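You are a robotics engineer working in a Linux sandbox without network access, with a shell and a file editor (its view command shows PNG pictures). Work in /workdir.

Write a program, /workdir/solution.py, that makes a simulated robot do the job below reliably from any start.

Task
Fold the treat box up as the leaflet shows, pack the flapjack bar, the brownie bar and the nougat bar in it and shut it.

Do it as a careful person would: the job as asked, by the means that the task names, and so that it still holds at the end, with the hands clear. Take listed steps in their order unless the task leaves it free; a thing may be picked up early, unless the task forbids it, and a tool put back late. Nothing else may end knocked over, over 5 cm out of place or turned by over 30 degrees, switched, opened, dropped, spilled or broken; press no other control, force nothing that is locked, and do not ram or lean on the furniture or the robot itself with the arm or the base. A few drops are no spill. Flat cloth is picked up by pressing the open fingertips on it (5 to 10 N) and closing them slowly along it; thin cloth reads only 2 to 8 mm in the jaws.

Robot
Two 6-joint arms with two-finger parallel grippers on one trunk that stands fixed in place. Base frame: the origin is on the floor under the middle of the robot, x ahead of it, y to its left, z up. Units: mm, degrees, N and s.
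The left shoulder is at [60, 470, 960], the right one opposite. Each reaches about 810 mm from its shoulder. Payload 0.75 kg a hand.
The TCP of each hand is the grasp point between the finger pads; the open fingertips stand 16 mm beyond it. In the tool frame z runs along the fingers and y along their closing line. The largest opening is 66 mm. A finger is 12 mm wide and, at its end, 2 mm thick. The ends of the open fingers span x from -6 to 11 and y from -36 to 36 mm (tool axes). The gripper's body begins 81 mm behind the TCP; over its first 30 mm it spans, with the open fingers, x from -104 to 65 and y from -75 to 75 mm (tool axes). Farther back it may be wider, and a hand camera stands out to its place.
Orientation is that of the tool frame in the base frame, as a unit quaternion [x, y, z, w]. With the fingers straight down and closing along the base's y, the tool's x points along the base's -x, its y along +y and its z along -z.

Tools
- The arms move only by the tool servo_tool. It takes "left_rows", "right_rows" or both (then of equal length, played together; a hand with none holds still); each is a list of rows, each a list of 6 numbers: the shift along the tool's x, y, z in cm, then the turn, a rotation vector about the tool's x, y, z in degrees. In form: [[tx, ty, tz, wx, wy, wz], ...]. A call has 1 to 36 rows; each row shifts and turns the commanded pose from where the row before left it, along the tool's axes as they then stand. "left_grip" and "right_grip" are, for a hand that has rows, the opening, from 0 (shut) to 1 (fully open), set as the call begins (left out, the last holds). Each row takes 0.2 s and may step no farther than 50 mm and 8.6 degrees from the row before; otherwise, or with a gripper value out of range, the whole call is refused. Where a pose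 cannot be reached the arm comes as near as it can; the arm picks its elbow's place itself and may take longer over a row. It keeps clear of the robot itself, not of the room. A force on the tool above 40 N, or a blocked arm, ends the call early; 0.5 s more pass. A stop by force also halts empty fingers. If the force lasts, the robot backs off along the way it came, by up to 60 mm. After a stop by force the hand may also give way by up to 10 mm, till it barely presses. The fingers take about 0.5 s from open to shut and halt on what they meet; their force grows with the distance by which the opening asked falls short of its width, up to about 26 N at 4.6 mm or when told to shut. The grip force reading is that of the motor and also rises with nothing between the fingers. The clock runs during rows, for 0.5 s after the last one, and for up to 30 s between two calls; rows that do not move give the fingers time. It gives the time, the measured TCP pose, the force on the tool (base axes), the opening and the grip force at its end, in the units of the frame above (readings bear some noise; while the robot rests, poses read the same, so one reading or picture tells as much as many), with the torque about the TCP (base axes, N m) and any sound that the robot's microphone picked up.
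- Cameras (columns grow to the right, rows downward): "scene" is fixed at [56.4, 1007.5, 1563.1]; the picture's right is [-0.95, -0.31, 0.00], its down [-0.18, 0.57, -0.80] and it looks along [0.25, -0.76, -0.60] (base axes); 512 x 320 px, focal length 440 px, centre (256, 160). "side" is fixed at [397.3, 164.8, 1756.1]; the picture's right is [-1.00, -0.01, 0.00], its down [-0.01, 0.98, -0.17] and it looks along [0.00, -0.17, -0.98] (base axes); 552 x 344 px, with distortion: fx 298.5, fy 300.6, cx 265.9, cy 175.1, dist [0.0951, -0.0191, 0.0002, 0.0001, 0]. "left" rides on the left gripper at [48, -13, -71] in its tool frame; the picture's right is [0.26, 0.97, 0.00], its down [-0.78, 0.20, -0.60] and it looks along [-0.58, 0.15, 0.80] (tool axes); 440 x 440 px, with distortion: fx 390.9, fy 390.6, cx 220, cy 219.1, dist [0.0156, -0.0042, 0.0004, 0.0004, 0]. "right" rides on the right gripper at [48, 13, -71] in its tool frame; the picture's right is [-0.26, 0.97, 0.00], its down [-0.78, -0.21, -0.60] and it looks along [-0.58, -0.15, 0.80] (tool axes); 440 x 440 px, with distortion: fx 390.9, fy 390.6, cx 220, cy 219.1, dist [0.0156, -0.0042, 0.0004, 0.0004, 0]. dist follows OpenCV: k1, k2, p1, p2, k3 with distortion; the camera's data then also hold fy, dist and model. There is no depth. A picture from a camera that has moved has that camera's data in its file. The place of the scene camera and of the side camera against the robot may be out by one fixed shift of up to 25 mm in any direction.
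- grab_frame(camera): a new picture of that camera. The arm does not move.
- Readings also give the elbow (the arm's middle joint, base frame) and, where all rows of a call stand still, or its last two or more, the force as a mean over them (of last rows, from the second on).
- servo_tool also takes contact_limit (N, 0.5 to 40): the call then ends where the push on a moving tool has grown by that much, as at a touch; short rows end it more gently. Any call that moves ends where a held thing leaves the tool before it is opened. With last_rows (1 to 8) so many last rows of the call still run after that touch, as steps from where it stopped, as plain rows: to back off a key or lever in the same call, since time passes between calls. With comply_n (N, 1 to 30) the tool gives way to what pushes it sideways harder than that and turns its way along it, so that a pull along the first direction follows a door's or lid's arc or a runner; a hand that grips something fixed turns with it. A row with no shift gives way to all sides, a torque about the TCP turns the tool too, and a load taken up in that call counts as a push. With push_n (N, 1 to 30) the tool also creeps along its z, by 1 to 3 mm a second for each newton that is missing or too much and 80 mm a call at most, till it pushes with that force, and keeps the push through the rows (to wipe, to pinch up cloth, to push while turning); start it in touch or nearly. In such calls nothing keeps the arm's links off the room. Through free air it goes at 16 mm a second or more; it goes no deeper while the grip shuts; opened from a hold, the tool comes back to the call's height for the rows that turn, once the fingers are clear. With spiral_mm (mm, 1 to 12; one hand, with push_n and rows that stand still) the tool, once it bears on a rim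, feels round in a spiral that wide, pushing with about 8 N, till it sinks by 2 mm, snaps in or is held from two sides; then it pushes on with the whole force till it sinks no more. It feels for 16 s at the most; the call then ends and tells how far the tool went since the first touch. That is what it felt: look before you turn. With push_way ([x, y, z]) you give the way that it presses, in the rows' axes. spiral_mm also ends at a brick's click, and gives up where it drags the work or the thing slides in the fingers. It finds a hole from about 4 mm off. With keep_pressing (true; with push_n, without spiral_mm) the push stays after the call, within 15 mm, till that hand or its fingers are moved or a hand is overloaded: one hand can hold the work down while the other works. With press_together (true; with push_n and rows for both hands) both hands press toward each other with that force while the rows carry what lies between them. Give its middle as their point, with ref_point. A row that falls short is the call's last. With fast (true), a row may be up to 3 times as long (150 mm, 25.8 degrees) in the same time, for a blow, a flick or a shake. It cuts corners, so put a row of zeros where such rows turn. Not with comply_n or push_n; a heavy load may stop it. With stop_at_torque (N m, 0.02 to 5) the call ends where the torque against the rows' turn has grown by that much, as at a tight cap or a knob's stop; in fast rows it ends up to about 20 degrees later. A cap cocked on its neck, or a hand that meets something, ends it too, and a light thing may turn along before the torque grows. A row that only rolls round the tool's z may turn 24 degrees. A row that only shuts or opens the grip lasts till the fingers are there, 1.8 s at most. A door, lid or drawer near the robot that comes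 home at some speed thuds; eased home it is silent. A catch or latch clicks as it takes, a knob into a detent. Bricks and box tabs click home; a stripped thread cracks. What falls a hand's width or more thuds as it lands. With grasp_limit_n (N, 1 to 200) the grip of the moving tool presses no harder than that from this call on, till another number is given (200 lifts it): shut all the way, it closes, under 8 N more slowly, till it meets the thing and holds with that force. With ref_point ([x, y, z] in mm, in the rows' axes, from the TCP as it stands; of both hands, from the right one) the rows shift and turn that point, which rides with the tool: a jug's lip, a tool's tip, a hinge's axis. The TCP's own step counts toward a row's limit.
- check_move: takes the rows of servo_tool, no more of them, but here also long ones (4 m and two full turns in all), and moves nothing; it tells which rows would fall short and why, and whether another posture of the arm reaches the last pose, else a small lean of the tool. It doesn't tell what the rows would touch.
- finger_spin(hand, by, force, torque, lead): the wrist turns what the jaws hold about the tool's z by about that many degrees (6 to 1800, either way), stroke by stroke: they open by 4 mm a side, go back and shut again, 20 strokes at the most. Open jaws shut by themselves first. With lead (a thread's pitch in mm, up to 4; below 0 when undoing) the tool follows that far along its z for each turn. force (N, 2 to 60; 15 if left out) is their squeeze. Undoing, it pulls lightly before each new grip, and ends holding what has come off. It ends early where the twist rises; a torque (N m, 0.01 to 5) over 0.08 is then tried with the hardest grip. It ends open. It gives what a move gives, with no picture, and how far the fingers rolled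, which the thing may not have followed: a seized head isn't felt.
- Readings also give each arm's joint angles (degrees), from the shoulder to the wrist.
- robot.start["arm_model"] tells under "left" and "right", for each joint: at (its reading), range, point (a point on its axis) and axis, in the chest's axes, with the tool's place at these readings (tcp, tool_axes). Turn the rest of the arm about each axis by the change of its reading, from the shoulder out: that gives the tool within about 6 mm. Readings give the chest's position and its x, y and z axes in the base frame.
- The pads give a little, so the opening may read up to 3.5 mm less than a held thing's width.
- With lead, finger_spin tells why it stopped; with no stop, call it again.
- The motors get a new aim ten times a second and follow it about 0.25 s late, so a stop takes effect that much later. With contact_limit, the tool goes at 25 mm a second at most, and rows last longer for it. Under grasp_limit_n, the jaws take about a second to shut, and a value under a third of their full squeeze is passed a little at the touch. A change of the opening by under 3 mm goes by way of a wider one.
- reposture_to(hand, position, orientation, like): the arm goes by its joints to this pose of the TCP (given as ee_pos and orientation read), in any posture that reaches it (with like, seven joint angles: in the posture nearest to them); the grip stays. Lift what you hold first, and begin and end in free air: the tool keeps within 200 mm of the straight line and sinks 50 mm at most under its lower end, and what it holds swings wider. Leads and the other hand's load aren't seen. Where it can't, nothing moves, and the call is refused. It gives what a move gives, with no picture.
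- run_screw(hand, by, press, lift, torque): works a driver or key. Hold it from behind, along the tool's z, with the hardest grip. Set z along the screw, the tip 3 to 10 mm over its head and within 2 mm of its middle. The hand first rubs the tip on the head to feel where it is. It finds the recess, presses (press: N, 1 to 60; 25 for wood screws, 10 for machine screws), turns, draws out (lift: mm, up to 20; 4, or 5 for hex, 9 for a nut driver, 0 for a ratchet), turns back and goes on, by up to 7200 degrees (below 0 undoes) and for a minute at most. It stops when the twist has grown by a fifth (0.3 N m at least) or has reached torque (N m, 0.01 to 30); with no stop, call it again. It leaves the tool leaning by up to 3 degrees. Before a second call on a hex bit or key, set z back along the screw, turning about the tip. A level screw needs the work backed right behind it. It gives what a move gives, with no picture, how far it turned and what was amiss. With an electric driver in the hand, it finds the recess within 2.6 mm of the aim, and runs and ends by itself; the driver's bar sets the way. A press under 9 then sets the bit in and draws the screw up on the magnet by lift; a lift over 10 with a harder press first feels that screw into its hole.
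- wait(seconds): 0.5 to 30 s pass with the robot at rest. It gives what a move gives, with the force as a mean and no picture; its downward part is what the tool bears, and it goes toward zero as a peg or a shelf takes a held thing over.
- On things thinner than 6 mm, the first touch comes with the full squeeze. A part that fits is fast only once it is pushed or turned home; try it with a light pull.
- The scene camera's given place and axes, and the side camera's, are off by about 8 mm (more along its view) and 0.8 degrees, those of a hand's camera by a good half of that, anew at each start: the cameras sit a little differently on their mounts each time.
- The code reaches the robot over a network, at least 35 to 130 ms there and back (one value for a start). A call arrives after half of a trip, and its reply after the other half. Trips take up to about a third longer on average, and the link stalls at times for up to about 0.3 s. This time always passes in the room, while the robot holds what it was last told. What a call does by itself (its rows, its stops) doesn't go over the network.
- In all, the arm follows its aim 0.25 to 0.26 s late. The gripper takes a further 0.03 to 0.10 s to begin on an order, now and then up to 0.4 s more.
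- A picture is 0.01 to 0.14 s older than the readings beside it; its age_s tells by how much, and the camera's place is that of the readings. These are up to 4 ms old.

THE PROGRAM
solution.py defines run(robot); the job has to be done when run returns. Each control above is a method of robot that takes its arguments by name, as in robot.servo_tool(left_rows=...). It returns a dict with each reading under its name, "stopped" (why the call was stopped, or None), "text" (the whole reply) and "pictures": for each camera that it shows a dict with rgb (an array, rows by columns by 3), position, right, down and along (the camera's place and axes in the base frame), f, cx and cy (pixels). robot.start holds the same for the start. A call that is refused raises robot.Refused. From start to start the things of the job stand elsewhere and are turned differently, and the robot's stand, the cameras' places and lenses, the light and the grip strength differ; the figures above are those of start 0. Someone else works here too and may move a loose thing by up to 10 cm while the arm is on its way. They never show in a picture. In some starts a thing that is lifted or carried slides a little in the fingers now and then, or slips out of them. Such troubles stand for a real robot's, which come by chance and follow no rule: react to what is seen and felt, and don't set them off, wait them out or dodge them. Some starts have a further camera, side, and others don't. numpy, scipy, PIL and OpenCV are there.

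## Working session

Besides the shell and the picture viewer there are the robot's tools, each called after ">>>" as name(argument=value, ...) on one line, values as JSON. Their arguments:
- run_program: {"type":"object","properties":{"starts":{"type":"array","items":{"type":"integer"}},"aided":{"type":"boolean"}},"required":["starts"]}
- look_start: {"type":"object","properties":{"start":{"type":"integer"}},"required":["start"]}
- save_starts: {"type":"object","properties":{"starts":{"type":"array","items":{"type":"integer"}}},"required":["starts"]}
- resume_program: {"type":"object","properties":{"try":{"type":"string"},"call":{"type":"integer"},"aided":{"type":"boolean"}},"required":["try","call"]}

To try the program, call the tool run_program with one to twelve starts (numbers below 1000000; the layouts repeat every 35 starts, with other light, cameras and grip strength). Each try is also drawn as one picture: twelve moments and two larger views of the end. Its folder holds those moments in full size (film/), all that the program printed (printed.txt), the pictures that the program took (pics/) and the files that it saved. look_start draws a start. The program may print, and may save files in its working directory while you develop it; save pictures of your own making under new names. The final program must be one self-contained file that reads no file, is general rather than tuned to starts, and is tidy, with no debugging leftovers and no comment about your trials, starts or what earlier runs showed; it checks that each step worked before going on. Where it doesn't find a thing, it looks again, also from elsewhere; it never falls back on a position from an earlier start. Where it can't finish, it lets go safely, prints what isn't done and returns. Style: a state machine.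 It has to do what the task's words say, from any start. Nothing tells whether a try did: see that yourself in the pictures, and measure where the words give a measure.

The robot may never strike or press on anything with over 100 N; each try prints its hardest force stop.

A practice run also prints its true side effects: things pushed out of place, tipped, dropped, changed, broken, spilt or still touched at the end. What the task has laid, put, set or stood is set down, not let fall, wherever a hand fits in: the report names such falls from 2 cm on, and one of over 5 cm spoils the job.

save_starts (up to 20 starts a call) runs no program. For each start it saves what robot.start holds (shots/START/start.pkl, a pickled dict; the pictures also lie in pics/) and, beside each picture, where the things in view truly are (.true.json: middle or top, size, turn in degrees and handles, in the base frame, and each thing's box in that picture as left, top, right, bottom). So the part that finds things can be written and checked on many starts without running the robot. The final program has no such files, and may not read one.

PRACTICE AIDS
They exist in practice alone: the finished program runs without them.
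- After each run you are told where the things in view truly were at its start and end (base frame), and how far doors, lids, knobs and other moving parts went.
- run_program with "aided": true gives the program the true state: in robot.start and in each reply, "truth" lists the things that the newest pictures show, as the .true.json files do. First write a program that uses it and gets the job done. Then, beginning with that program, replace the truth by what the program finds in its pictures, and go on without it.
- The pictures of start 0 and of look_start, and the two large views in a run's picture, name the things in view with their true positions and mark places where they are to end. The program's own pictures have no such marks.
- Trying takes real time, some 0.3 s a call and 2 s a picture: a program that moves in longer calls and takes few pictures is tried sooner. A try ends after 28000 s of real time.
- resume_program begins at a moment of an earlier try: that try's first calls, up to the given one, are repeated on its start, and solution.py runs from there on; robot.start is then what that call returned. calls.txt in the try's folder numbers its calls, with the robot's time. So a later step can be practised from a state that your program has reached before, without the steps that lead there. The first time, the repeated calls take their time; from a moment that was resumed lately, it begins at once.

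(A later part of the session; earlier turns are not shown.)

```bash
cd /workdir && cat src/rig.py src/picture.py
```

```text
from boxmodel import *

# ---------------------------------------------------------------- moving

CRUISE = TABLE + 95.0       # height of the fingertips on the way from place to place
NOTHING = np.zeros((0, 4))


def lifted(T, by):
    return frame([0, 0, by]) @ T


def as_balls(points, radius=2.0):
    return np.c_[points, np.full(len(points), radius)]


def swept(arm, poses):
    """The room that an arm takes up in a run of poses."""
    return np.concatenate([arm_balls(arm, arm.joints_for(T)) for T in poses]) + [0, 0, 0, 8]


class Rig:
    """Both arms, and what they have to keep clear of."""

    def __init__(self, robot, box, bars):
        self.robot, self.box, self.bars = robot, box, bars
        self.left, self.right = self.arms = [Arm(name, robot.start) for name in ('left', 'right')]
        self.leaflet = np.zeros((0, 3))     # points on the leaflet's face
        self.clutter = np.zeros((0, 3))     # points over things that are no part of the job
        self.clicks, self.slipped = 0, False

    def things(self, but=None):
        """Points on all that lies on the table beside the box."""
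        return np.concatenate([self.leaflet, self.clutter] + [bar.points for bar in self.bars if bar.place is not None and bar is not but])

    def other(self, arm):
        return self.right if arm is self.left else self.left

    def take(self, reply):
        for arm in self.arms:
            arm.read(reply)
        self.slipped = 'held thing' in (reply['stopped'] or '')
        self.clicks += sum(line.count('click') for line in reply['text'].splitlines() if line.startswith('heard'))

    def wait(self, seconds):
        before = [arm.pose for arm in self.arms]
        self.take(self.robot.wait(seconds=float(seconds)))
        for arm, pose in zip(self.arms, before):
            if gap_between(pose, arm.pose)[0] > 5:
                arm.restart(0.4)

    def play(self, runs, **options):
        """Take each arm through its run of poses and forces, a row each. Tells whether there was no stop."""
        for arm, run in runs.items():
            if any(gap_between(arm.chain(arm.joints_for(T, nearest=True))[0], T)[0] > 15 for T, _ in run):
                raise Trouble('the %s arm cannot reach %s' % (arm.name, np.round(run[-1][0][:3, 3])))
        rows = {arm: [row for T, force in run for row in arm.rows_to(T, force)] for arm, run in runs.items()}
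        count = max(map(len, rows.values()))
        for i in range(0, count, 36):
            reply = self.robot.servo_tool(**options, **{
                arm.name + '_rows': (rows[arm] + [[0.0] * 6] * count)[i:min(i + 36, count)] for arm in runs})
            self.take(reply)
            if reply['stopped']:
                for arm in self.arms:
                    arm.restart()
                return False
        return True

    def move(self, arm, *targets, step=25.0, turn=7.0, force=NO_FORCE, still=0, gap=None, **options):
        """Go in straight lines through the targets, the push of the fingertips changing to the force given."""
        poses, last = [], arm.goal
        for T in targets:
            far, angle = gap_between(last, T)
            parts = int(max(far / step, angle / turn) - 1e-6) + 1
            poses += [blend(last, T, (i + 1) / parts) for i in range(parts)]
            last = T
        change = np.asarray(force, float) - arm.force
        ramp = int(np.linalg.norm(change) / 8) + 1
        poses += [last] * (max(ramp - len(poses), 0) + still)
        if gap is not None:
            options[arm.name + '_grip'] = float(np.clip(gap / FULL_GAP, 0, 1))
        return self.play({arm: [(T, arm.force + change * min(1, (i + 1) / ramp)) for i, T in enumerate(poses)]}, **options)

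    def work(self, arm, *targets, **options):
        """A move that goes on where card slides in the jaws. Such a stop also ends the other hand's push."""
        other = self.other(arm)
        pose, force = other.goal, other.force
        for _ in range(3):
            if self.move(arm, *targets, **options):
                return True
            if not self.slipped or (force.any() and not self.move(other, pose, force=force)):
                break
            targets = targets[-1:]
        return False

    def settle(self, arm, within=0.8):
        """In free air: work off what the tool lacks of its goal."""
        for _ in range(3):
            if not within < arm.lack < 10:
                return
            arm.trim = arm.trim + 0.8 * (apply(arm.goal, TIP) - apply(arm.pose, TIP))
            self.move(arm)

    def room(self, arm, q, obstacles):
        """How far the hand and forearm keep from the table, the stand and some obstacles (balls)."""
        balls = arm_balls(arm, q)
        gaps = np.c_[balls[:, 2] - TABLE - CARD, np.hypot(np.maximum(balls[:, 0] - 200, 0), np.maximum(balls[:, 2] - 835, 0)),
                     cdist(balls[:, :3], obstacles[:, :3]) - obstacles[:, 3]]
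        return (gaps.min(1) - balls[:, 3]).min()

    def strain(self, arm, poses, obstacles=NOTHING):
        """How near a run of poses comes to the arm's limits and to obstacles: 0 is easy, inf is impossible."""
        worst, last, obstacles = 0.0, None, np.r_[as_balls(self.things(), 8), obstacles]
        for T in poses:
            q = arm.joints_for(T)
            if q is None or (last is not None and np.abs(q - last).max() > 100):
                return np.inf
            margins = [(67 - q[1]) / 8, (q[2] - 22) / 15, (q[4] - 10) / 20, (122 - q[4]) / 10,
                       (150 - abs(q[3])) / 40, (170 - abs(q[5])) / 25]
            if min(margins) >= 0:
                margins.append(self.room(arm, q, obstacles) / 15)
            if min(margins) < 0:
                return np.inf
            worst, last = max(worst, (np.maximum(1 - np.array(margins), 0) ** 2).sum()), q
        return worst

    def easiest(self, arm, ways, obstacles=NOTHING):
        """Of some ways (cost, poses), the poses of the one that suits the arm best."""
        best, least = None, np.inf
        for cost, poses in sorted(ways, key=lambda way: way[0]):
            if cost >= least:
                break
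            cost += self.strain(arm, [lifted(poses[0], max(CRUISE - poses[0][2, 3] + 15, 0)), *poses], obstacles)
            if cost < least:
                best, least = poses, cost
        if best is None:
            raise Trouble('the %s arm finds no posture for its move' % arm.name)
        return best

    def aloft(self, poses):
        """The poses, lifted so that the hand is over whatever stands near it."""
        card, raised = self.box.raised_points(), []
        for T in poses:
            hand = apply(T, [TIP, [0, 0, -60], [0, 0, -130]])
            near = cdist(card[:, :2], hand[:, :2]).min(1) < 95
            raised.append(lifted(T, max(card[near, 2].max(initial=CRUISE - 35) + 35 - hand[0, 2], 0)))
        return raised

    def travel(self, arm, T, gap=None):
        """Go up, across by the joints and down to T."""
        arm.trim = np.zeros(3)
        ends = self.aloft([arm.goal, T])
        begin, end = [arm.joints_for(X, nearest=True) for X in ends]
        parts = int(np.max(np.abs(end - begin) / [4, 5, 5, 7, 7, 7])) + 1
        way = self.aloft([arm.chain(q)[0] for q in np.linspace(begin, end, parts + 1)])
        way = [arm.chain(arm.joints_for(X, nearest=True))[0] for X in way]
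        if gap_between(arm.goal, way[0])[0] > 20:
            self.move(arm, way[0])
            self.expect(arm)
        if not self.move(arm, *way, T, step=45, turn=8, gap=gap):
            raise Trouble('the %s arm met something on its way' % arm.name)
        if not self.expect(arm):
            self.move(arm, T)

    def expect(self, arm):
        good = arm.learn()
        good or self.note('UNEXPECTED %s %s' % (arm.q - arm.goal_q, arm.q), arm)
        return good

    def park(self, *arms):
        for arm in arms:
            rest = arm.chain(np.array([-12 * np.sign(arm.shoulder[1]), 5, 85, 0, 75, 0]))[0]
            if gap_between(arm.goal, rest)[0] > 30:
                self.travel(arm, rest, FULL_GAP)

    def withdraw(self):
        """Let go of whatever is held or pressed, and get both hands clear."""
        for arm in self.arms:
            try:
                if apply(arm.pose, TIP)[2] < CRUISE + 100:
                    self.move(arm, gap=arm.gap + 10, grasp_limit_n=200, still=2)
                    self.move(arm, arm.chain(arm.joints_for(arm.goal @ frame([0, 0, -40]), nearest=True))[0], step=10)
                self.park(arm)
            except (Trouble, self.robot.Refused) as trouble:
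                print('While getting clear: %s.' % trouble)
from rig import *

# ---------------------------------------------------------------- pictures

WRAPPERS = ('orange', 'purple', 'blue')


def camera_frame(data):
    axes = np.array([data['right'], data['down'], data['along']], float).T
    return frame(data['position'], Rot.from_matrix(axes).as_matrix())


def nudged(T, change):
    return T @ frame(change[:3], rot_vec(change[3:6]))


def on_table(place, height=0.0):
    return frame([place[0], place[1], TABLE + height], rot_z(place[2]))


class Picture:
    """A camera's picture, sorted into the colours of the things in the job."""

    def __init__(self, data, camera, cast=None):
        self.data, self.camera = data, camera
        self.focal = np.array([data['f'], data.get('fy', data['f'])])
        self.centre = np.array([data['cx'], data['cy']]) - 0.5
        self.dist = np.zeros(5) if data.get('dist') is None else np.asarray(data['dist'])
        red, green, blue = cv2.split(cv2.GaussianBlur(np.asarray(data['rgb'], np.float32), (0, 0), 1.0) + 6)
        self.light = np.log((red + green + blue) / 3)
        self.warmth = (red - blue) / (red + blue + 8)
        self.tints = np.log(red / green), np.log(green / blue)
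        self.dark, self.black = [self.light < np.percentile(self.light, 90) - by for by in (0.75, 1.1)]
        self.sort_colours(cast)

    def sort_colours(self, cast):
        bare, card = ((-0.03, 0.02), (0.2, 0.36)) if cast is None else cast
        a, b = [(self.tints[i] - bare[i]) / (card[i] - bare[i]) * usual for i, usual in enumerate((0.24, 0.35))]
        hue, depth = np.degrees(np.arctan2(b, a)), np.hypot(a, b)
        self.colours = {'orange': (hue > 25) & (hue < 65) & (a > 0.36), 'purple': (hue > -80) & (hue < -35) & (depth > 0.22),
                        'blue': (hue > -165) & (hue < -115) & (depth > 0.2), 'pink': (abs(hue) < 22) & (depth > 0.15) & ~self.dark,
                        'card': (hue > 42) & (hue < 72) & (depth > 0.22) & (a <= 0.36) & ~self.black,
                        'paper': (0.6 * a + 0.8 * b > 0.028) & (a > -0.03) & ~self.dark, 'table': (depth < 0.1) & ~self.dark}
        self.hidden = cv2.dilate(np.uint8(self.black | (self.dark & (depth < 0.1)) | self.colours['orange']), np.ones((5, 5)))

    def project(self, points, camera=None):
        local = apply(inverse(self.camera if camera is None else camera), points)
        x, y = np.moveaxis(local[..., :2] / np.maximum(local[..., 2:], 1.0), -1, 0)
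        k1, k2, p1, p2, k3 = self.dist
        r2 = np.minimum(x * x + y * y, 2)
        scale = 1 + r2 * (k1 + r2 * (k2 + r2 * k3))
        return np.stack([x * (scale + 2 * p1 * y + 2 * p2 * x) + p2 * r2,
                         y * (scale + 2 * p2 * x + 2 * p1 * y) + p1 * r2], -1) * self.focal + self.centre

    def scale_at(self, point):
        """Pixels to the millimetre."""
        return self.focal[0] / np.linalg.norm(self.camera[:3, 3] - point)

    def at(self, image, points):
        """The values of an image where some points show; 0 outside the picture."""
        column, row = np.moveaxis(np.rint(self.project(points)), -1, 0)
        inside = (row >= 0) & (row < image.shape[0]) & (column >= 0) & (column < image.shape[1])
        return image[(row * inside).astype(int), (column * inside).astype(int)] * inside

    def vote(self, colour):
        """1 where the colour shows, -1 where another does, and about 0 where an arm may be in the way."""
        shown = np.uint8(self.colours[colour])
        if colour in WRAPPERS:
            for patch in cv2.findContours(cv2.medianBlur(shown, 3), cv2.RETR_EXTERNAL, cv2.CHAIN_APPROX_SIMPLE)[0]:
                cv2.fillConvexPoly(shown, cv2.convexHull(patch), 1)
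        return cv2.blur(np.where(shown, 1, np.where(self.dark, -0.1, -1)).astype(np.float32), (3, 3))

    def tints_at(self, points):
        return np.transpose([self.at(tint, points[self.at(~self.dark, points)]) for tint in self.tints])

    def trace(self, kind, points, along, outward, reach):
        """Look across edges for what the picture shows of them: pixels, directions across and strengths (-1: hidden)."""
        middle = self.project(points)
        across = (self.project(points + along) - middle) @ [[0, -1], [1, 0]]
        across *= (np.sign(np.sum(across * (self.project(points + outward) - middle), 1))
                   / (np.linalg.norm(across, axis=1) + 1e-9))[:, None]
        offsets = np.arange(-reach - 7, reach + 7.1, 0.5)
        where = (middle[:, None] + offsets[:, None] * across[:, None]).transpose(2, 0, 1)[::-1]
        profile = map_coordinates(self.warmth if kind == 'outline' else self.light, where, order=1, cval=np.nan)
        if kind == 'crease':
            strength = gaussian_filter1d(profile - profile[:, [len(offsets) // 2]], 4, order=2) / 0.0004
        else:
            slope = gaussian_filter1d(np.log(np.exp(profile) + 55) if kind == 'finger' else profile, 2, order=1)
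            strength = {'outline': -slope / 0.008, 'shade': abs(slope) / 0.008, 'finger': slope / 0.02}[kind]
        in_sight = (map_coordinates(self.hidden, where, order=0, cval=1) == 0)[:, 14:-14] | (kind == 'finger')
        strength, offsets = np.nan_to_num(strength[:, 14:-14]) * in_sight, offsets[14:-14]
        peaks = (strength[:, 1:-1] >= strength[:, :-2]) & (strength[:, 1:-1] > strength[:, 2:]) & (strength[:, :-2] * strength[:, 2:] > 0)
        best = np.argmax(peaks * strength[:, 1:-1] / (1 + (offsets[1:-1] / reach) ** 2), 1)
        rows = np.arange(len(best))
        before, peak, after = [strength[rows, best + i] for i in range(3)]
        found = offsets[best + 1] + 0.25 * peaks[rows, best] * (before - after) / np.minimum(before - 2 * peak + after, -1e-9)
        return middle + found[:, None] * across, across, np.where(in_sight.all(1) | (peak > 1), peak * peaks[rows, best], -1)


def cast_of(pictures, points):
    """The tints of bare table and of card, judged at points of which a good share shows either."""
    tints = np.concatenate([picture.tints_at(points) for picture in pictures])
    if len(tints) < 50:
        return None
    bands = np.array_split(tints[tints.sum(1).argsort()], 10)
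    bare, card = np.median(bands[1], 0), np.median(bands[-2], 0)
    return (bare, card) if (card - bare).min() > 0.08 else None


def search(pictures, colour, shape, middle, spans, steps):
    """The place (x, y, turn) at which a shape (points on it, points around it) best matches a colour, and the match."""
    points = np.concatenate(shape)
    weights = np.repeat([1, -1], [len(part) for part in shape]) / len(points)
    votes, spans, steps = [picture.vote(colour) for picture in pictures], np.array(spans, float), np.array(steps, float)
    for _ in range(3):
        xs, ys, turns = [m + np.arange(-span, span + 1e-6, step) for m, span, step in zip(middle, spans, steps)]
        spots = grid_points(xs, ys) + [0, 0, TABLE]
        scores = np.array([np.mean([picture.at(vote, spots[:, None] + points @ rot_z(turn).T) @ weights
                                    for picture, vote in zip(pictures, votes)], 0) for turn in turns])
        turn, spot = np.unravel_index(scores.argmax(), scores.shape)
        middle, spans, steps = np.r_[spots[spot, :2], turns[turn]], steps * 4 / 3, steps / 3
    return middle, scores.max()


def grid_points(xs, ys):
    return np.array(list(product(xs, ys, [0.0])))


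def refine(misses, count, doubts, noise):
    """The change of some values that makes the misses (pixels) least, the weight of that evidence, and the misses left."""
    start = misses(np.zeros(count))
    slopes = np.array([(misses(step * 0.01) - start) / 0.01 for step in np.eye(count)]).T
    change = np.zeros(count)
    for _ in range(6):
        weighted = slopes.T / (noise ** 2 + (start + slopes @ change) ** 2)
        change = -np.linalg.solve(weighted @ slopes + np.diag(np.asarray(doubts, float) ** -2), weighted @ start)
    return change, weighted @ slopes, start + slopes @ change
```

```bash
cd /workdir && cat src/edges.py src/eyes.py
```

```text
from picture import *

# ---------------------------------------------------------------- the box in pictures

def blank_map():
    """The number (from 1) of the panel at each square millimetre of the flat blank."""
    numbers = np.zeros((1000, 1000), np.uint8)
    for number, panel in enumerate(PANELS.values()):
        cv2.fillPoly(numbers, [np.int32(np.rint(panel.outline[:, :2] + 500))], number + 1)
    return numbers


def panel_at(points):
    column, row = np.moveaxis(np.clip(np.rint(points[..., :2] + 500), 0, 999).astype(int), -1, 0)
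    return BLANK_MAP[row, column]


def blank_edges(step=5.0):
    """Rows of: panel, whether on its crease, a point on its edge, the direction along it and the direction out."""
    rows = []
    for number, (name, panel) in enumerate(PANELS.items()):
        children = [i + 1 for i, other in enumerate(PANELS.values()) if other.parent == name]
        for a, b in zip(panel.outline, np.roll(panel.outline, -1, 0)):
            along, count = unit(b - a), int(np.linalg.norm(b - a) / step)
            outward = np.cross(along, [0, 0, 1])
            for point in np.linspace(a, b, 2 * count + 1)[1::2]:
                if panel_at(point + 2 * outward) not in children:
                    on_crease = panel.parent is not None and abs(apply(inverse(panel.hinge), point)[0]) < 0.1
                    rows.append([number, on_crease, *point, *along, *outward])
    return np.array(rows)


BLANK_MAP = blank_map()
BLANK_EDGES = blank_edges()
NEAR_BLANK = grid_points(np.arange(-420, 420, 20.0), np.arange(-420, 480, 20.0)) @ rot_z(20)


def shape_of(inside):
    """Of the points near the blank, those inside a figure and those just around it."""
    return NEAR_BLANK[inside], NEAR_BLANK[~inside & (cdist(NEAR_BLANK, NEAR_BLANK[inside]).min(1) < 30)]


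BLANK_SHAPE = shape_of(panel_at(NEAR_BLANK) > 0)


def hits_card(frames, eye, points, within=np.inf):
    """Whether the lines of sight to some points meet the card, up to so many times their length."""
    hit = np.zeros(len(points), bool)
    for number, T in enumerate(frames):
        start, ways = apply(inverse(T), eye), (points - eye) @ T[:3, :3]
        share = -start[2] / (ways[:, 2] + 1e-9)
        hit |= (share > 0) & (share < within) & (panel_at(start + share[:, None] * ways) == number + 1)
    return hit


def frames_of(box):
    return np.array(list(panel_frames(box.pose, box.angles).values()))


def trace_box(picture, box, reach, kinds, panels=PANELS):
    """The box's edges as found near where they should show: panel, point on it, pixel, direction across, strength, kind."""
    frames, eye = frames_of(box), picture.camera[:3, 3]
    edges = BLANK_EDGES[np.array([name in panels for name in PANELS])[BLANK_EDGES[:, 0].astype(int)]]
    panel, on_crease = edges[:, 0].astype(int), edges[:, 1] > 0
    turns = frames[panel, :3, :3]
    points, along, outward = [np.einsum('nij,nj->ni', turns, edges[:, i:i + 3]) for i in (2, 5, 8)]
    points += frames[panel, :3, 3]
    sight, normal = points - eye, turns[:, :, 2]
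    far = np.linalg.norm(sight, axis=1)
    aside = np.cross(along, sight)
    aside *= (np.sign(np.sum(aside * outward, 1)) / np.linalg.norm(aside, axis=1))[:, None]
    clear = ~hits_card(frames, eye, points + aside * (3 + 3 * far / picture.focal[0])[:, None])
    flat = np.array([name in WIDE_CREASES and abs(box.angles[name]) < 4 for name in PANELS])[panel]
    folded = np.array([name in CREASES and abs(box.angles[name]) > 25 for name in PANELS])[panel]
    facing = np.where(on_crease, -np.sum(normal * sight, 1), np.sum(normal * aside, 1))
    offset = CARD / 2 * np.where((on_crease & clear)[:, None], aside, normal * np.sign(facing)[:, None])
    seen = ~hits_card(frames, eye, points + offset, 1 - 6 / far)
    sorts = {'outline': clear, 'crease': on_crease & flat & ~clear,
             'shade': ~clear & np.where(on_crease, folded, points[:, 2] > TABLE + 10)}
    found = []
    for kind in kinds:
        use = np.flatnonzero(seen & sorts[kind])
        pixels, across, strength = picture.trace(kind, (points + offset)[use], along[use], aside[use], reach)
        local = edges[use, 2:5] + np.einsum('nji,nj->ni', turns[use], offset[use])
        found.append(np.c_[panel[use], local, pixels, across, strength, np.full(len(use), kind == 'shade')][strength >= 0])
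    return np.concatenate(found)


WIDE_CREASES = [name for name in CREASES if name not in FRONT]


def edge_misses(picture, camera, frames, found):
    T = frames[found[:, 0].astype(int)]
    points = np.einsum('nij,nj->ni', T[:, :3, :3], found[:, 1:4]) + T[:, :3, 3]
    return np.sum((picture.project(points, camera) - found[:, 4:6]) * found[:, 6:8], 1)


def place_camera(picture, box, roughly_known):
    """Put a picture's camera where the flat blank shows it to be. Gives the weight of that evidence, or None."""
    if roughly_known:
        seeming, _ = search([picture], 'card', BLANK_SHAPE, box.place, (60, 60, 9), (12, 12, 3))
        picture.camera = box.pose @ inverse(on_table(seeming, CARD / 2)) @ picture.camera
    frames, scale = frames_of(box), picture.scale_at(box.pose[:3, 3])
    for reach in np.maximum(np.array([16, 10] * roughly_known + [7, 4, 4]) * min(scale, 1.1), 2.5):
        found = trace_box(picture, box, reach, ['outline'] + ['crease'] * bool(reach < 8 and scale > 0.7))
        found = found[found[:, 8] > 1]
        if len(found) < 50:
            return None
        change, weight, left = refine(lambda x: edge_misses(picture, nudged(picture.camera, x), frames, found),
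                                      6, [10, 10, 10, 2, 2, 2], reach / 5)
        picture.camera = nudged(picture.camera, change)
    picture.report = (len(found), np.median(np.abs(left)))
    return weight if np.median(np.abs(left)) < 0.6 else None


def agreement(pictures, box, panels=PANELS):
    """How many points of the box's edges show where they should, and how many should."""
    frames, shown, due = frames_of(box), 0.0, 1e-6
    for picture in pictures:
        found = trace_box(picture, box, 4, ('outline', 'shade'), panels)
        worth = np.where(found[:, 9] > 0, 0.5, 1)
        shown += worth @ ((found[:, 8] > 1) * np.exp(-(edge_misses(picture, picture.camera, frames, found) / 2.5) ** 2))
        due += worth.sum()
    return shown, due


def fit_box(pictures, box, doubts, reaches):
    """Refine the box's place, and the angles that are in doubt, by its edges."""
    def changed(change):
        return box.but(box.place + change[:3], {name: box.angles[name] + by for name, by in zip(doubts, change[3:])})

    def misses(change):
        frames = frames_of(changed(change))
        return np.concatenate([edge_misses(picture, picture.camera, frames, rows) * (rows[:, 8] > 1) / (1 + rows[:, 9])
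                               for picture, rows in zip(pictures, found)])

    scales = [picture.scale_at(box.pose[:3, 3]) for picture in pictures]
    for reach in reaches:
        found = [trace_box(picture, box, max(reach * scale, 2.5), ['outline'] + ['shade', 'crease'][:(reach < 7) * (1 + (scale > 0.7))])
                 for picture, scale in zip(pictures, scales)]
        box = changed(refine(misses, 3 + len(doubts), [10, 10, 3, *doubts.values()], reach / 5)[0])
    return box


def track_box(pictures, box, loose, spans=(48, 48, 9)):
    """The box as the pictures show it: a little elsewhere, and each loose group of panels at one of some angles."""
    shadow = hits_card(frames_of(box), pictures[0].camera[:3, 3], apply(box.pose, NEAR_BLANK))
    place, _ = search(pictures[:1], 'card', shape_of(shadow), box.place, spans, (12, 12, 3))
    box = max((fit_box(pictures, guess, {}, (12, 8, 5)) for guess in (box, box.but(place))), key=lambda b: agreement(pictures, b)[0])
    for group in loose:
        moving = [name for name in PANELS if any(name in carried_by(first) for first in group)]
        box = max((box.but(box.place, dict(zip(group, angles))) for angles in product(*group.values())),
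                  key=lambda b: np.dot(agreement(pictures, b, moving), (1, -0.3)))
    doubts = {name: 1.0 for name in CREASES if box.angles[name] > 10}
    return fit_box(pictures, box, {**doubts, **{name: 8.0 for group in loose for name in group}}, (5, 4, 3))


def fingertip_edges():
    """Points on the open fingers' outline, with the directions along and out of it (tool frame)."""
    rows = []
    for s in (1, -1):
        rows += [[x, s * 33, 16, 1, 0, 0, 0, -s, 1] for x in np.linspace(0.6, 6.4, 8)]
        for corner, along, outward, length in (([-1.3, s * 33, 16], [-0.352, s * 0.096, -1], [-1, -s, 0], 24),
                                               ([8.4, s * 35.5, 16], [0.212, s * 0.409, -1], [1, 0, 0], 12)):
            rows += [[*(corner + back * np.array(along)), *along, *outward] for back in np.linspace(2, length, 10)]
    return np.split(np.array(rows), 3, axis=1)


def place_on_hand(picture):
    """Put a picture's camera where the open fingers show it to be on the hand. Gives the weight of that evidence."""
    points, along, outward = fingertip_edges()
    for reach in (60, 40, 25, 15, 8, 4, 3):
        pixels, across, strength = picture.trace('finger', points, along, outward, reach)
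        change, weight, left = refine(lambda x: np.sum((picture.project(points, nudged(picture.camera, x)) - pixels) * across, 1)
                                      * (strength > 1), 6, [4, 4, 4, *[0.05 if reach > 10 else 0.2] * 3], reach / 4)
        picture.camera = nudged(picture.camera, change)
    picture.report = np.mean((strength > 1) & (np.abs(left) < 0.7))
    return weight if np.mean((strength > 1) & (np.abs(left) < 0.7)) > 0.7 else None
from edges import *

# ---------------------------------------------------------------- looking

ERROR_SIZES = np.array([5, 5, 2, 1, 0.5, 0.5, 2.5, 2, 2, 4, 4, 6, 0.4, 0.4, 0.4])
WORKTOP = grid_points(np.arange(270, 580, 10), np.arange(-200, 450, 10)) + [0, 0, TABLE]


def leaflet_shape(width=424.0, height=304.0, step=19.0):
    points = grid_points(np.arange(-1.5 * step, height + 2 * step, step), np.arange(-12.5, 13) * step)
    inside = (abs(points[:, 0] - height / 2) < height / 2) & (abs(points[:, 1]) < width / 2)
    points = np.where(points[:, :1] < 0, points, points @ rot_y(60))
    return points[inside], points[~inside]


def blank_and_table(box):
    return apply(box.pose, np.r_[BLANK_SHAPE[0][::3], BLANK_SHAPE[1]])


def bearing(arm, point):
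    return np.degrees(np.arctan2(point[1] - arm.shoulder[1], point[0] - arm.shoulder[0]))


class Eyes:
    """The cameras: where they sit (those of the hands in the tool frame) and how they tint things."""

    def __init__(self, rig):
        self.rig, self.casts = rig, {}
        self.cameras = {name: camera_frame(data) for name, data in rig.robot.start['pictures'].items()}
        self.fixed = [name for name in ('scene', 'side') if name in self.cameras]
        for arm in rig.arms:
            self.cameras[arm.name] = inverse(arm.pose) @ self.cameras[arm.name]

    def hand_camera(self, arm, q, errors):
        return arm.chain(q, errors)[0] @ nudged(self.cameras[arm.name], errors[9:])

    def grab(self, name, camera):
        return Picture(self.rig.robot.grab_frame(camera=name)['pictures'][name], camera, self.casts.get(name))

    def from_hand(self, arm):
        return self.grab(arm.name, self.hand_camera(arm, arm.q, arm.errors))

    def from_scene(self):
        return self.grab('scene', self.cameras['scene'])

    def from_afar(self):
        return [self.grab(name, self.cameras[name]) for name in self.fixed]

    def viewpoints(self, arm, target, distance):
        """Poses in which a hand's camera looks down at a target, each with its line of sight."""
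        mount = self.cameras[arm.name]
        for swing, lean, roll in product((-40, -20, 0, 20, 40), (5, 20, 33, 45), range(-135, 181, 45)):
            R = leaning(bearing(arm, target) + swing, lean, roll)
            sight = R @ mount[:3, :3] @ unit([0, -0.12, 1])
            if sight[2] < -0.62:
                yield frame(target - distance * sight - R @ mount[:3, 3], R), sight

    def look_at(self, arm, target, distance=370.0, slant=0.0):
        """A picture from a hand over the target, with so much slant of the line of sight away from the robot."""
        ways = [(8 * (sight[0] - slant) ** 2 + 2 * sight[1] ** 2, [T]) for T, sight in self.viewpoints(arm, target, distance)]
        T, = self.rig.easiest(arm, ways, as_balls(self.rig.box.raised_points(), 30))
        self.rig.park(self.rig.other(arm))
        self.rig.travel(arm, T, FULL_GAP)
        return self.from_hand(arm)

    def find_blank(self, box):
        """Find the flat blank with the fixed cameras."""
        pictures = self.from_afar()
        for name, picture in zip(self.fixed, pictures):
            self.learn_cast(name, [picture], WORKTOP)
        box.place, match = max((search(pictures, 'card', BLANK_SHAPE, [420, 60, turn], (200, 320, 90), (20, 20, 10))
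                                for turn in (0, 180)), key=lambda found: found[1])
        return match > 0.4

    def place_fixed_cameras(self, box):
        """Set the fixed cameras right by the flat blank, and find the leaflet. Gives their pictures."""
        pictures = self.from_afar()
        for name, picture in zip(self.fixed, pictures):
            if place_camera(picture, box, True) is not None:
                self.cameras[name] = picture.camera
                self.learn_cast(name, [picture], blank_and_table(box))
            picture.camera = self.cameras[name]
            self.rig.note('%s %s' % (name, getattr(picture, 'report', None)))
        place, _ = search(pictures, 'paper', leaflet_shape(), [650, 100, 0], (120, 255, 40), (15, 15, 8))
        self.rig.leaflet = apply(on_table(place), leaflet_shape()[0])
        return pictures

    def varied_views(self, arm, box, count):
        """Joint angles for views of the blank in postures that differ as much as they can."""
        poses = [T for along, distance in ((-60, 300), (40, 400), (190, 300))
                 for T, _ in self.viewpoints(arm, apply(box.pose, [0, along, 0]), distance)]
        poses = [T for T in poses if apply(T, TIP)[2] > TABLE + 110 and self.rig.strain(arm, [T], as_balls(self.rig.leaflet, 45)) < 0.1]
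        if len(poses) < count:
            raise Trouble('the %s hand cannot get a view of the blank' % arm.name)
        joints = np.array([arm.joints_for(T) for T in poses]) * [3, 2, 1.5, 1, 1.5, 0.5]
        chosen = [cdist(joints, [joints.mean(0)]).argmin()]
        while len(chosen) < count:
            chosen.append(cdist(joints, joints[chosen]).min(1).argmax())
        return [arm.joints_for(poses[i]) for i in sorted(chosen, key=lambda i: joints[i, 5])]

    def calibrate(self, box):
        """Learn the arms' errors and the blank's true place from views of the blank. Tells whether the views agree."""
        views = []
        for arm in self.rig.arms:
            for q in self.varied_views(arm, box, 10):
                self.rig.travel(arm, arm.chain(q)[0], FULL_GAP)
                self.rig.wait(0.5)
                views.append((arm, arm.q, self.from_hand(arm)))
            self.rig.park(arm)
        return self.fit_views(box, views)

    def fit_views(self, box, views):
        first, on_hand = box.place.copy(), []
        for arm in self.rig.arms:
            self.learn_cast(arm.name, [picture for by, _, picture in views if by is arm], blank_and_table(box))
        for arm, q, picture in views[::2]:
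            picture.camera = self.cameras[arm.name]
            weight = place_on_hand(picture)
            if weight is not None:
                on_hand.append((arm, None, picture.camera, whitening(weight, 1.0, 1.0)))
        for turn in range(3):
            sightings = []
            for arm, q, picture in views:
                picture.camera = self.hand_camera(arm, q, arm.errors)
                weight = place_camera(picture, box, turn == 0)
                if weight is not None:
                    sightings.append((arm, q, inverse(box.pose) @ picture.camera, whitening(weight, 0.4, 0.08)))
            for noise in (60, 15, 3)[turn:]:
                misses = self.adjust(box, first, sightings + on_hand, noise)
        for arm in self.rig.arms:
            self.learn_cast(arm.name, [picture for by, _, picture in views if by is arm], blank_and_table(box))
        self.rig.note('misses %s' % np.round(misses, 1))
        return all(sum(miss < 9 and by is arm for miss, (by, *_) in zip(misses, sightings)) >= 7 for arm in self.rig.arms)

    def learn_cast(self, name, pictures, points):
        self.casts[name] = cast_of(pictures, points) or self.casts.get(name)
        for picture in pictures:
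            picture.sort_colours(self.casts[name])

    def adjust(self, box, first, sightings, noise):
        """Fit the errors and the blank's place to where the cameras were sighted. Gives how ill each sighting fits."""
        arms = self.rig.arms

        def misses(change):
            errors = {arm: arm.errors + part for arm, part in zip(arms, change[:30].reshape(2, 15))}
            place, rows = box.place + change[30:], []
            for arm, q, seen, weight in sightings:
                miss = inverse(seen) @ (nudged(self.cameras[arm.name], errors[arm][9:]) if q is None else
                                        inverse(on_table(place, CARD / 2)) @ self.hand_camera(arm, q, errors[arm]))
                rows.append(weight @ np.r_[miss[:3, 3], np.degrees(miss[[2, 0, 1], [1, 2, 0]])])
            return np.concatenate(rows + [errors[arm] / ERROR_SIZES for arm in arms] + [(place - first) / [25, 25, 2]])

        change, _, left = refine(misses, 33, np.full(33, 1000.0), noise)
        box.place = box.place + change[30:]
        for arm, part in zip(arms, change[:30].reshape(2, 15)):
            arm.errors = arm.errors + part
            arm.goal = arm.chain(arm.goal_q)[0]
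        return np.linalg.norm(left[:6 * len(sightings)].reshape(-1, 6), axis=1)


def whitening(weight, shift, turn):
    """What scales a camera's miss to its usual size, given the weight of the evidence and a least doubt."""
    return np.linalg.inv(np.linalg.cholesky(np.linalg.inv(weight + 0.01 * np.eye(6)) + np.diag(np.repeat([shift, turn], 3) ** 2)))
```

```bash
cd /workdir && cat src/fold.py src/ears.py src/front.py
```

```text
from eyes import *

# ---------------------------------------------------------------- folding a crease with one hand

LEVEL = -2.5                # the lean with one fingertip on the card and the other on the table
MOST_LEAN = 50.0
FLAT = 6.0
SLIDING = 40.0              # a panel this steep to the closing line slides along the finger
SET_TIME = 5.0


def springs_back_to(angle):
    return 0.62 * (angle - 8.7)


class Crease:
    """A hand astride a crease that lies on the table.

    One fingertip (the anchor) presses on the card beside the crease. The other takes the panel
    along as the hand leans over the anchor and closes.
    """

    def __init__(self, arm, hinge, length, along, side, tilts, most_lean=MOST_LEAN):
        self.arm, self.length, self.side, self.tilts, self.along, self.most_lean = arm, length, side, tilts, along, most_lean
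        self.hinge = hinge @ frame([0, along, 0])

    def pose(self, anchor, lean, gap, height=0.0):
        tilt = np.interp(lean, [10, self.most_lean], self.tilts)
        R = rot_y(lean) @ rot_x(tilt) @ hand_axes([0, 0, -1], [self.side, 0, 0])
        return self.hinge @ tip_pose([anchor, 0, CARD / 2 + height], R, self.side, gap)

    def anchor_now(self):
        return apply(inverse(self.hinge) @ self.arm.pose, TIP + [0, self.side * self.arm.gap / 2, 0])

    def lean_now(self):
        across = self.side * (inverse(self.hinge) @ self.arm.pose)[:3, 1]
        return np.degrees(np.arctan2(-across[2], across[0]))

    def seen_from_anchor(self, anchor, lean, angle):
        """For points on the panel's outer face: how far across the jaws and how far up the fingers they lie."""
        face = np.c_[-np.linspace(0, self.length, 50), np.zeros(50), np.full(50, -CARD / 2)] @ rot_y(angle).T
        local = (face - [anchor, 0, CARD / 2 + 2.5 * np.sin(np.radians(max(lean, 0)))]) @ rot_y(lean)
        return -local[:, 0], local[:, 2]

    def gap_for(self, anchor, lean, angle):
        across, depth = self.seen_from_anchor(anchor, lean, angle)
        return (across - 0.096 * depth)[depth >= min(0, depth.max())].max()

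    def lean_for(self, anchor, angle, depth):
        """The lean at which the panel's edge lies so far up the fingers."""
        across, height = [v[-1] for v in self.seen_from_anchor(anchor, 0, angle)]
        return np.degrees(np.arccos(np.clip(depth / np.hypot(across, height), -1, 1)) - np.arctan2(across, height))


def choose_crease(rig, hinge, length, spots, anchor, leans, obstacles=NOTHING):
    """The arm, the spot along the hinge and the tilt of the hand that suit best."""
    tilts = (0, 10, -10, 20, -20, 30, -30)
    options = sorted(product(tilts, tilts, spots, rig.arms, (1, -1)), key=lambda o: o[0] ** 2 + (o[1] - o[0]) ** 2)
    best, least = None, np.inf
    for first, last, along, arm, side in options:
        cost = (first ** 2 + (last - first) ** 2) / 600
        if cost >= least:
            break
        crease = Crease(arm, hinge, length, along, side, (first, last), leans[-1])
        poses = [crease.pose(anchor, lean, 60 - 0.8 * lean) for lean in leans]
        cost += rig.strain(arm, [lifted(poses[0], CRUISE - TABLE)] + poses, obstacles)
        if cost < least:
            cost += abs(arm.joints_for(poses[0])[5]) / 2000 + abs(along) / 2000
        if cost < least:
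            best, least = crease, cost
    if best is None:
        raise Trouble('no hand can get astride the crease')
    return best


def plan_stroke(crease, angle, top):
    """Where the anchor goes, and the stages (panel's angle, lean, gap) of a stroke."""
    anchor = min(FULL_GAP - 4.5 - crease.length * np.cos(np.radians(min(angle, 90))), 38)
    least = LEVEL if angle < FLAT else 0.0
    depth = min(crease.seen_from_anchor(anchor, least, angle)[1][-1], max(crease.length - 0.7 * anchor - 5, 10))
    lean = least if angle < SLIDING else np.clip(crease.lean_for(anchor, angle, depth + 3), 0, angle - SLIDING)
    while lean > 1 and crease.gap_for(anchor, lean, angle) > FULL_GAP - 5:
        lean -= 1
    stages = [(angle, lean, crease.gap_for(anchor, lean, angle))]
    if angle < SLIDING:
        depth = crease.seen_from_anchor(anchor, lean, angle)[1][-1]
        while lean < (32 if least < 0 else crease.most_lean - 3) and angle < min(top - 17, 100):
            angle += 4.0
            lean = max(lean, crease.lean_for(anchor, angle, depth))
            stages.append((angle, lean, crease.gap_for(anchor, lean, angle)))
    else:
        for angle in np.linspace(angle, top, int((top - angle) / 11) + 2)[1:]:
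            most = min(lean + 16, crease.most_lean, max(angle - SLIDING - 15, lean))
            lean = np.clip(crease.lean_for(anchor, angle, depth), lean, most)
            stages.append((angle, lean, crease.gap_for(anchor, lean, angle)))
    return anchor, stages


def fold_stroke(rig, crease, angle, top):
    """Fold a panel on from the angle it has, and hold it there so that the crease sets.

    A low panel's edge is wedged against the finger, so a light squeeze takes it along as far as the hand
    leans. A steep one slides along the finger and follows the closing jaws up to the top.
    Tells whether the stroke ran to its end.
    """
    arm = crease.arm
    anchor, stages = plan_stroke(crease, angle, top)
    _, lean, snug = stages[0]
    wide = min(snug + 9, FULL_GAP)
    begin = crease.pose(anchor - 1, lean, wide)
    rig.travel(arm, begin @ frame([0, 0, -12 - crease.length * np.sin(np.radians(min(angle, 90)))]), wide)
    rig.settle(arm)
    going = rig.move(arm, begin, step=10) and rig.move(arm, crease.pose(anchor, lean, wide), force=crease.hinge[:3, :3] @ (3, 0, -24))
    rig.note(('stage', crease, angle, lean, wide), arm)
    going = going and rig.move(arm, force=arm.firm) and rig.move(arm, force=arm.firm)
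    passed = stages[:1]
    rig.note(('stage', crease, angle, lean, wide), arm)
    if angle < SLIDING:
        shut = stages[-1][2] - 10
        going = going and rig.move(arm, crease.pose(anchor, lean, snug - 1), force=arm.force, gap=shut, grasp_limit_n=9, still=4)
        rig.note('shut %.1f lean %.1f' % (snug, crease.lean_now()), arm)
        easing = [(angle, lean + by, snug) for by in (0, 0, 0.3, 0.7, 1.4)]
        poses = [crease.pose(anchor, lean, gap - 2) for _, lean, gap in easing + stages[1:]]
        half, push = len(easing) + len(stages) // 2, arm.firm
        for part, share in ((poses[:half], 1.0), (poses[half:], 0.8)):
            going = going and rig.move(arm, arm.goal, *part, force=share * push, turn=4, gap=shut,
                                       grasp_limit_n=np.interp(angle, (FLAT, 20), (13, 9)))
        passed = stages[::-5][::-1]
    else:
        for reached, lean, gap in stages[1:]:
            if going:
                going = rig.work(arm, crease.pose(anchor, lean, gap), force=arm.firm, gap=gap, turn=4, grasp_limit_n=200)
                passed.append((reached, lean, gap))
                rig.note(('stage', crease, reached, lean, gap), arm)
    rig.note('top %.0f %.0f %.1f' % passed[-1], arm)
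    if going:
        rig.wait(SET_TIME)
        rig.note('held', arm)
        rig.move(arm, force=(0, 0, -8))
    for reached, lean, gap in passed[-2::-1 - (angle >= SLIDING)] or passed:
        gap = min(gap + 8, FULL_GAP)
        rig.move(arm, crease.pose(anchor, lean, gap), force=(0, 0, -5), gap=gap, turn=7, grasp_limit_n=200)
        if reached < springs_back_to(passed[-1][0]):
            break
    rig.move(arm, arm.goal, arm.goal @ frame([0, 0, -50]))
    rig.note('released', arm)
    return going
from fold import *

# ---------------------------------------------------------------- one hand holds the box down, the other folds

HOLD = (0.0, 0.0, -25.0)


def choose_hold(rig, box, arm, spots, obstacles, swings=(0, 25, -25, 50, -50), shift=np.eye(4), clear=10.0):
    """The best pose, with its cost, in which the open fingertips can press on the card at one of the spots."""
    toward, card = box.place[2] - 90 * np.sign(arm.shoulder[1]), box.raised_points()
    options = [(i / 20 + (swing / 90) ** 2 + (lean / 90) ** 2 + roll / 3600, spot, swing, lean, roll)
               for (i, spot), swing, lean, roll in product(enumerate(spots), swings, (10, 20, 28, 35, 42), (0, 180))]
    best, least = None, np.inf
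    for cost, spot, swing, lean, roll in sorted(options):
        if cost >= least:
            break
        T = tip_pose(apply(box.pose, [*spot, CARD / 2]), leaning(toward + swing, lean, roll), 0, FULL_GAP)
        cost += rig.strain(arm, [lifted(T, 90), T, shift @ T], obstacles) + max(clear - finger_room(T, FULL_GAP, card), 0) ** 2 / 25
        if cost < least:
            best, least = T, cost
    return best, least


def choose_pair(rig, box, worker, ways, spots, obstacles, **choices):
    """Of some ways (cost, poses) for the working hand, the best one together with a hold for the other hand."""
    ranked = sorted(((cost + rig.strain(worker, poses[::3] + poses[-1:], obstacles), poses) for cost, poses in ways),
                    key=lambda way: way[0])
    best, least = None, np.inf
    for cost, poses in ranked[:8]:
        if cost >= least:
            break
        taken = np.r_[as_balls(box.raised_points()), swept(worker, poses[::3] + poses[-1:])]
        hold, more = choose_hold(rig, box, rig.other(worker), spots, taken, **choices)
        if cost + more < least:
            best, least = (poses, hold), cost + more
    if best is None:
        raise Trouble('the two hands find no room at the box')
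    return best


def hold_down(rig, arm, T, force=HOLD):
    rig.travel(arm, lifted(T, 55), FULL_GAP)
    rig.move(arm, T, step=14)
    rig.move(arm, force=force)


def let_go(rig, arm):
    rig.move(arm, arm.goal, arm.goal, lifted(arm.goal, 70))


def drag_box(rig, box, place):
    """Press on both ends of the box and slide it over the table."""
    lack = place - box.place
    begin, end = box.pose, on_table(place + np.r_[6 * unit(lack[:2]), np.clip(lack[2] / 4, -1.5, 1.5)], CARD / 2)
    holds = {}
    for arm, ys in ((rig.left, (205, 170, 110)), (rig.right, (-110, -50, -165, -10))):
        spots = [(x, y) for y in ys for x in (0, -40) if y > -80 or sum(box.angles[name] for name in FRONT) < 6]
        holds[arm], _ = choose_hold(rig, box, arm, spots, as_balls(box.raised_points()), shift=end @ inverse(begin))
        if holds[arm] is None:
            raise Trouble('the %s hand cannot slide the box' % arm.name)
    for arm in rig.arms:
        hold_down(rig, arm, holds[arm], (0, 0, -15))
    far, turn = gap_between(begin, end)
    shifts = [blend(begin, end, s) @ inverse(begin) for s in np.linspace(0, 1, int(max(far / 10, turn / 2)) + 2)]
    rig.play({arm: [(shift @ T, np.r_[4 * unit((shifts[-1] @ T - T)[:2, 3]), -15]) for shift in shifts] for arm, T in holds.items()})
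    for arm in rig.arms:
        let_go(rig, arm)
    box.place = np.array(place, float)
    rig.note('dragged')


def ear_pose(hinge, angle, R, clear=0.0):
    """The shut fingers against the outer face of a standing ear, and whether it is their tips that touch it."""
    face = hinge @ frame(R=rot_y(angle))
    spot = apply(face, [-34, 0, -CARD / 2]) - [0, 0, 6]
    T = tip_pose(spot, R)
    corners = np.concatenate([finger_corners(side, 0, back) for back in (0, 30) for side in (1, -1)])
    ahead = (apply(T, corners) - spot) @ face[:3, 2]
    return frame(-face[:3, 2] * (clear + ahead.max())) @ T, ahead.argmax() < len(corners) / 2


def fold_ear(rig, box, name, top):
    """Sweep an ear inward, beyond where it is to stay. The holding hand keeps the side from tipping in."""
    worker = rig.right if 'front' in name else rig.left
    hinge, angle = box.hinge(name), min(box.angles[name], -3)
    x, y = np.sign(PANELS[name].hinge[:2, 3])
    ways = []
    for swing, lean, roll in product((-35, -10, 15, 40), (15, 28, 40), (0, 45, -45, 90, -90, 135, -135, 180)):
        R = leaning(box.place[2] - y * (90 - x * swing), lean, roll)
        poses, low = zip(*[ear_pose(hinge, a, R) for a in np.linspace(angle, top, 13)])
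        ways.append(((lean / 80) ** 2 + abs(roll) / 2000 + 0.15 * low[-4:].count(False), [ear_pose(hinge, angle, R, 9)[0], *poses]))
    poses, hold = choose_pair(rig, box, worker, ways, [(44.5 * x, -y * far) for far in (30, 50, 10, 68)],
                              as_balls(box.raised_points()), swings=(0,), clear=-20)
    hold_down(rig, rig.other(worker), hold)
    rig.travel(worker, lifted(poses[0], 42), 0)
    if rig.move(worker, *poses, step=8):
        rig.wait(SET_TIME)
        rig.note('ear held', worker)
        rig.move(worker, *poses[:max(int(12 * (springs_back_to(top) - 20 - angle) / (top - angle)), 0) or None:-1])
    rig.move(worker, lifted(worker.goal, 60))
    let_go(rig, rig.other(worker))
    rig.note('ear released', worker)
from ears import *

# ---------------------------------------------------------------- the front wall
# Stages of the inner fingertip: mm inward of the front crease, lean, gap, height; then N inward and N down.

PRISE = [(-44, -4, 66, 1.6, 0, 6), (-35, -4, 66, 1.6, 14, 6), (-35, -4, 66, 15, 17, 0), (-31, -4, 66, 27, 15, 2),
         (-26, -4, 66, 38, 13, 4), (-16, -4, 66, 49, 9, 6), (-6, -4, 66, 55, 6, 7)]
SCOOP = [(-112, -38, 0, 2, 0, 0), (-99, -38, 0, 3, 4, 0), (-92, -38, 0, 16, 6, -2), (-83, -36, 0, 27, 6, -1),
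         (-71, -33, 0, 33, 4, 0), (-53, -30, 0, 31, 4, -2), (-45, -33, 0, 40, 4, -2), (-34, -36, 0, 49, 4, -1)]
RAISE = [(-18, -40, 54, 57, 3, 0), (0, -40, 54, 61, 3, 0), (20, -40, 54, 63, 3, 0), (39, -40, 54, 59, 5, 3),
         (40.5, -38, 54, 46, 3, 6)]
RAISE_AGAIN = [(-28, -40, 40, 66, 0, 0), (0, -40, 40, 66, 3, 0), (29, -40, 40, 63, 8, 0), (29, -40, 40, 50, 8, 4)]


def pinch_stages(begin):
    """The hand comes upright as it shuts, while its outer fingertip slides down the wall."""
    _, lean, gap, height = begin[:4]
    stages = []
    for share, left in ((0.26, 0.66), (0.5, 0.42), (0.76, 0.21), (1, 0)):
        wide, turn = gap + share * (12 - gap), np.radians(left * lean)
        outer = 13 + (height + gap * np.sin(np.radians(lean)) - 13) * (1 - share)
        stages.append((wide * np.cos(turn) - 2, left * lean, wide, outer - wide * np.sin(turn)))
    return stages


def rocked(hinge, T, angle):
    pivot = hinge @ frame([6, 0, 14])
    return pivot @ frame(R=rot_y(angle)) @ inverse(pivot) @ T


def roll_front(rig, box):
    """Sweep the front wall up and its inner wall over the ears, then pinch the two till the tabs click."""
    arm, hinge = rig.right, box.hinge('front wall')
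    prise = PRISE if box.height_of('inner wall', -187) < 16 and box.angles['front wall'] < 30 else []
    stages = RAISE_AGAIN if sum(box.angles[name] for name in FRONT) > 115 else prise + SCOOP + RAISE
    ways = []
    for side, tilt in product((1, -1), (0, 10, -10, 18, -18, 26, -26)):
        crease = Crease(arm, hinge, 0, 0, side, (tilt, tilt))
        poses = [crease.pose(*stage[:4]) for stage in stages + pinch_stages(stages[-1])]
        ways.append(((tilt / 25) ** 2, poses + [rocked(hinge, poses[-1], 8)]))
    poses, hold = choose_pair(rig, box, arm, ways, [(x, y) for y in (35, 50, 62) for x in (0, -30, 30)], NOTHING)
    hold_down(rig, rig.left, hold, (0, 0, -28))
    rig.travel(arm, lifted(poses[0], 15), stages[0][2])
    for i, (T, (_, _, gap, _, inward, down)) in enumerate(zip(poses, stages)):
        if prise and i == len(prise):
            rig.wait(SET_TIME)
            rig.work(arm, frame(hinge[:3, :3] @ (-24, 0, 7)) @ arm.goal, step=6)
            rig.move(arm, lifted(T, 40), gap=0)
            rig.note('prised', arm)
        rig.work(arm, T, step=5, gap=gap, force=hinge[:3, :3] @ (inward, 0, -down))
        rig.note('stage %d' % gap, arm)
    rig.work(arm, *poses[len(stages):-1], turn=7, gap=0, grasp_limit_n=10, force=hinge[:3, :3] @ (2, 0, -4), still=2)
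    rig.note('pinched', arm)
    if arm.gap < 36:
        seat_tabs(rig, hinge, poses[-2])
    rig.move(arm, gap=arm.gap + 20, grasp_limit_n=200, still=2)
    rig.move(arm, lifted(arm.goal, 60))
    let_go(rig, rig.left)
    rig.note('front released', arm)


def seat_tabs(rig, hinge, upright):
    """Rocking the pinch outward lifts the tabs over the floor; rocking it inward drives them into their slots."""
    arm = rig.right
    outward, level, inward = [rocked(hinge, upright, angle) for angle in (-14, 3, 12)]
    for _ in range(6):
        rig.work(arm, arm.goal, gap=0, grasp_limit_n=200, still=3)
        rig.work(arm, level, turn=3)
        rig.note('level', arm)
        if arm.gap > 11:
            rig.work(arm, outward, turn=2, still=2)
        elif arm.gap > 2 * CARD:
            rig.work(arm, inward, turn=1.5, force=(0, 0, -12), still=2)
            rig.note('inward', arm)
            rig.work(arm, arm.goal, arm.goal, arm.goal, level, turn=3, gap=0, grasp_limit_n=7, force=(0, 0, -6))
        if rig.clicks >= 2 or arm.gap < 2 * CARD:
            return


def easiest_run(rig, arm, hinge, stages):
    """The poses for a run of stages (mm inward of a crease, height, lean, gap)."""
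    creases = [Crease(arm, hinge, 0, 0, side, (tilt, tilt)) for side in (1, -1) for tilt in (0, 12, -12, 25, -25)]
    return rig.easiest(arm, [((crease.tilts[0] / 30) ** 2, [crease.pose(inward, lean, gap, height) for inward, height, lean, gap in stages])
                             for crease in creases])


def bear_on_front(rig, box, later=()):
    """Press on top of the front wall with the underside of the right hand's shut fingers.

    Gives the poses for some later places of the fingertips (mm inward of the front crease, height).
    """
    arm = rig.right
    bearing, *poses = easiest_run(rig, arm, box.hinge('front wall'), [(*spot, -58, 0) for spot in [(16, 47), *later]])
    rig.travel(arm, lifted(bearing, 20), 0)
    rig.move(arm, bearing, step=5)
    rig.move(arm, force=(0, 0, -22), still=2)
    rig.note('borne', arm)
    return poses
```

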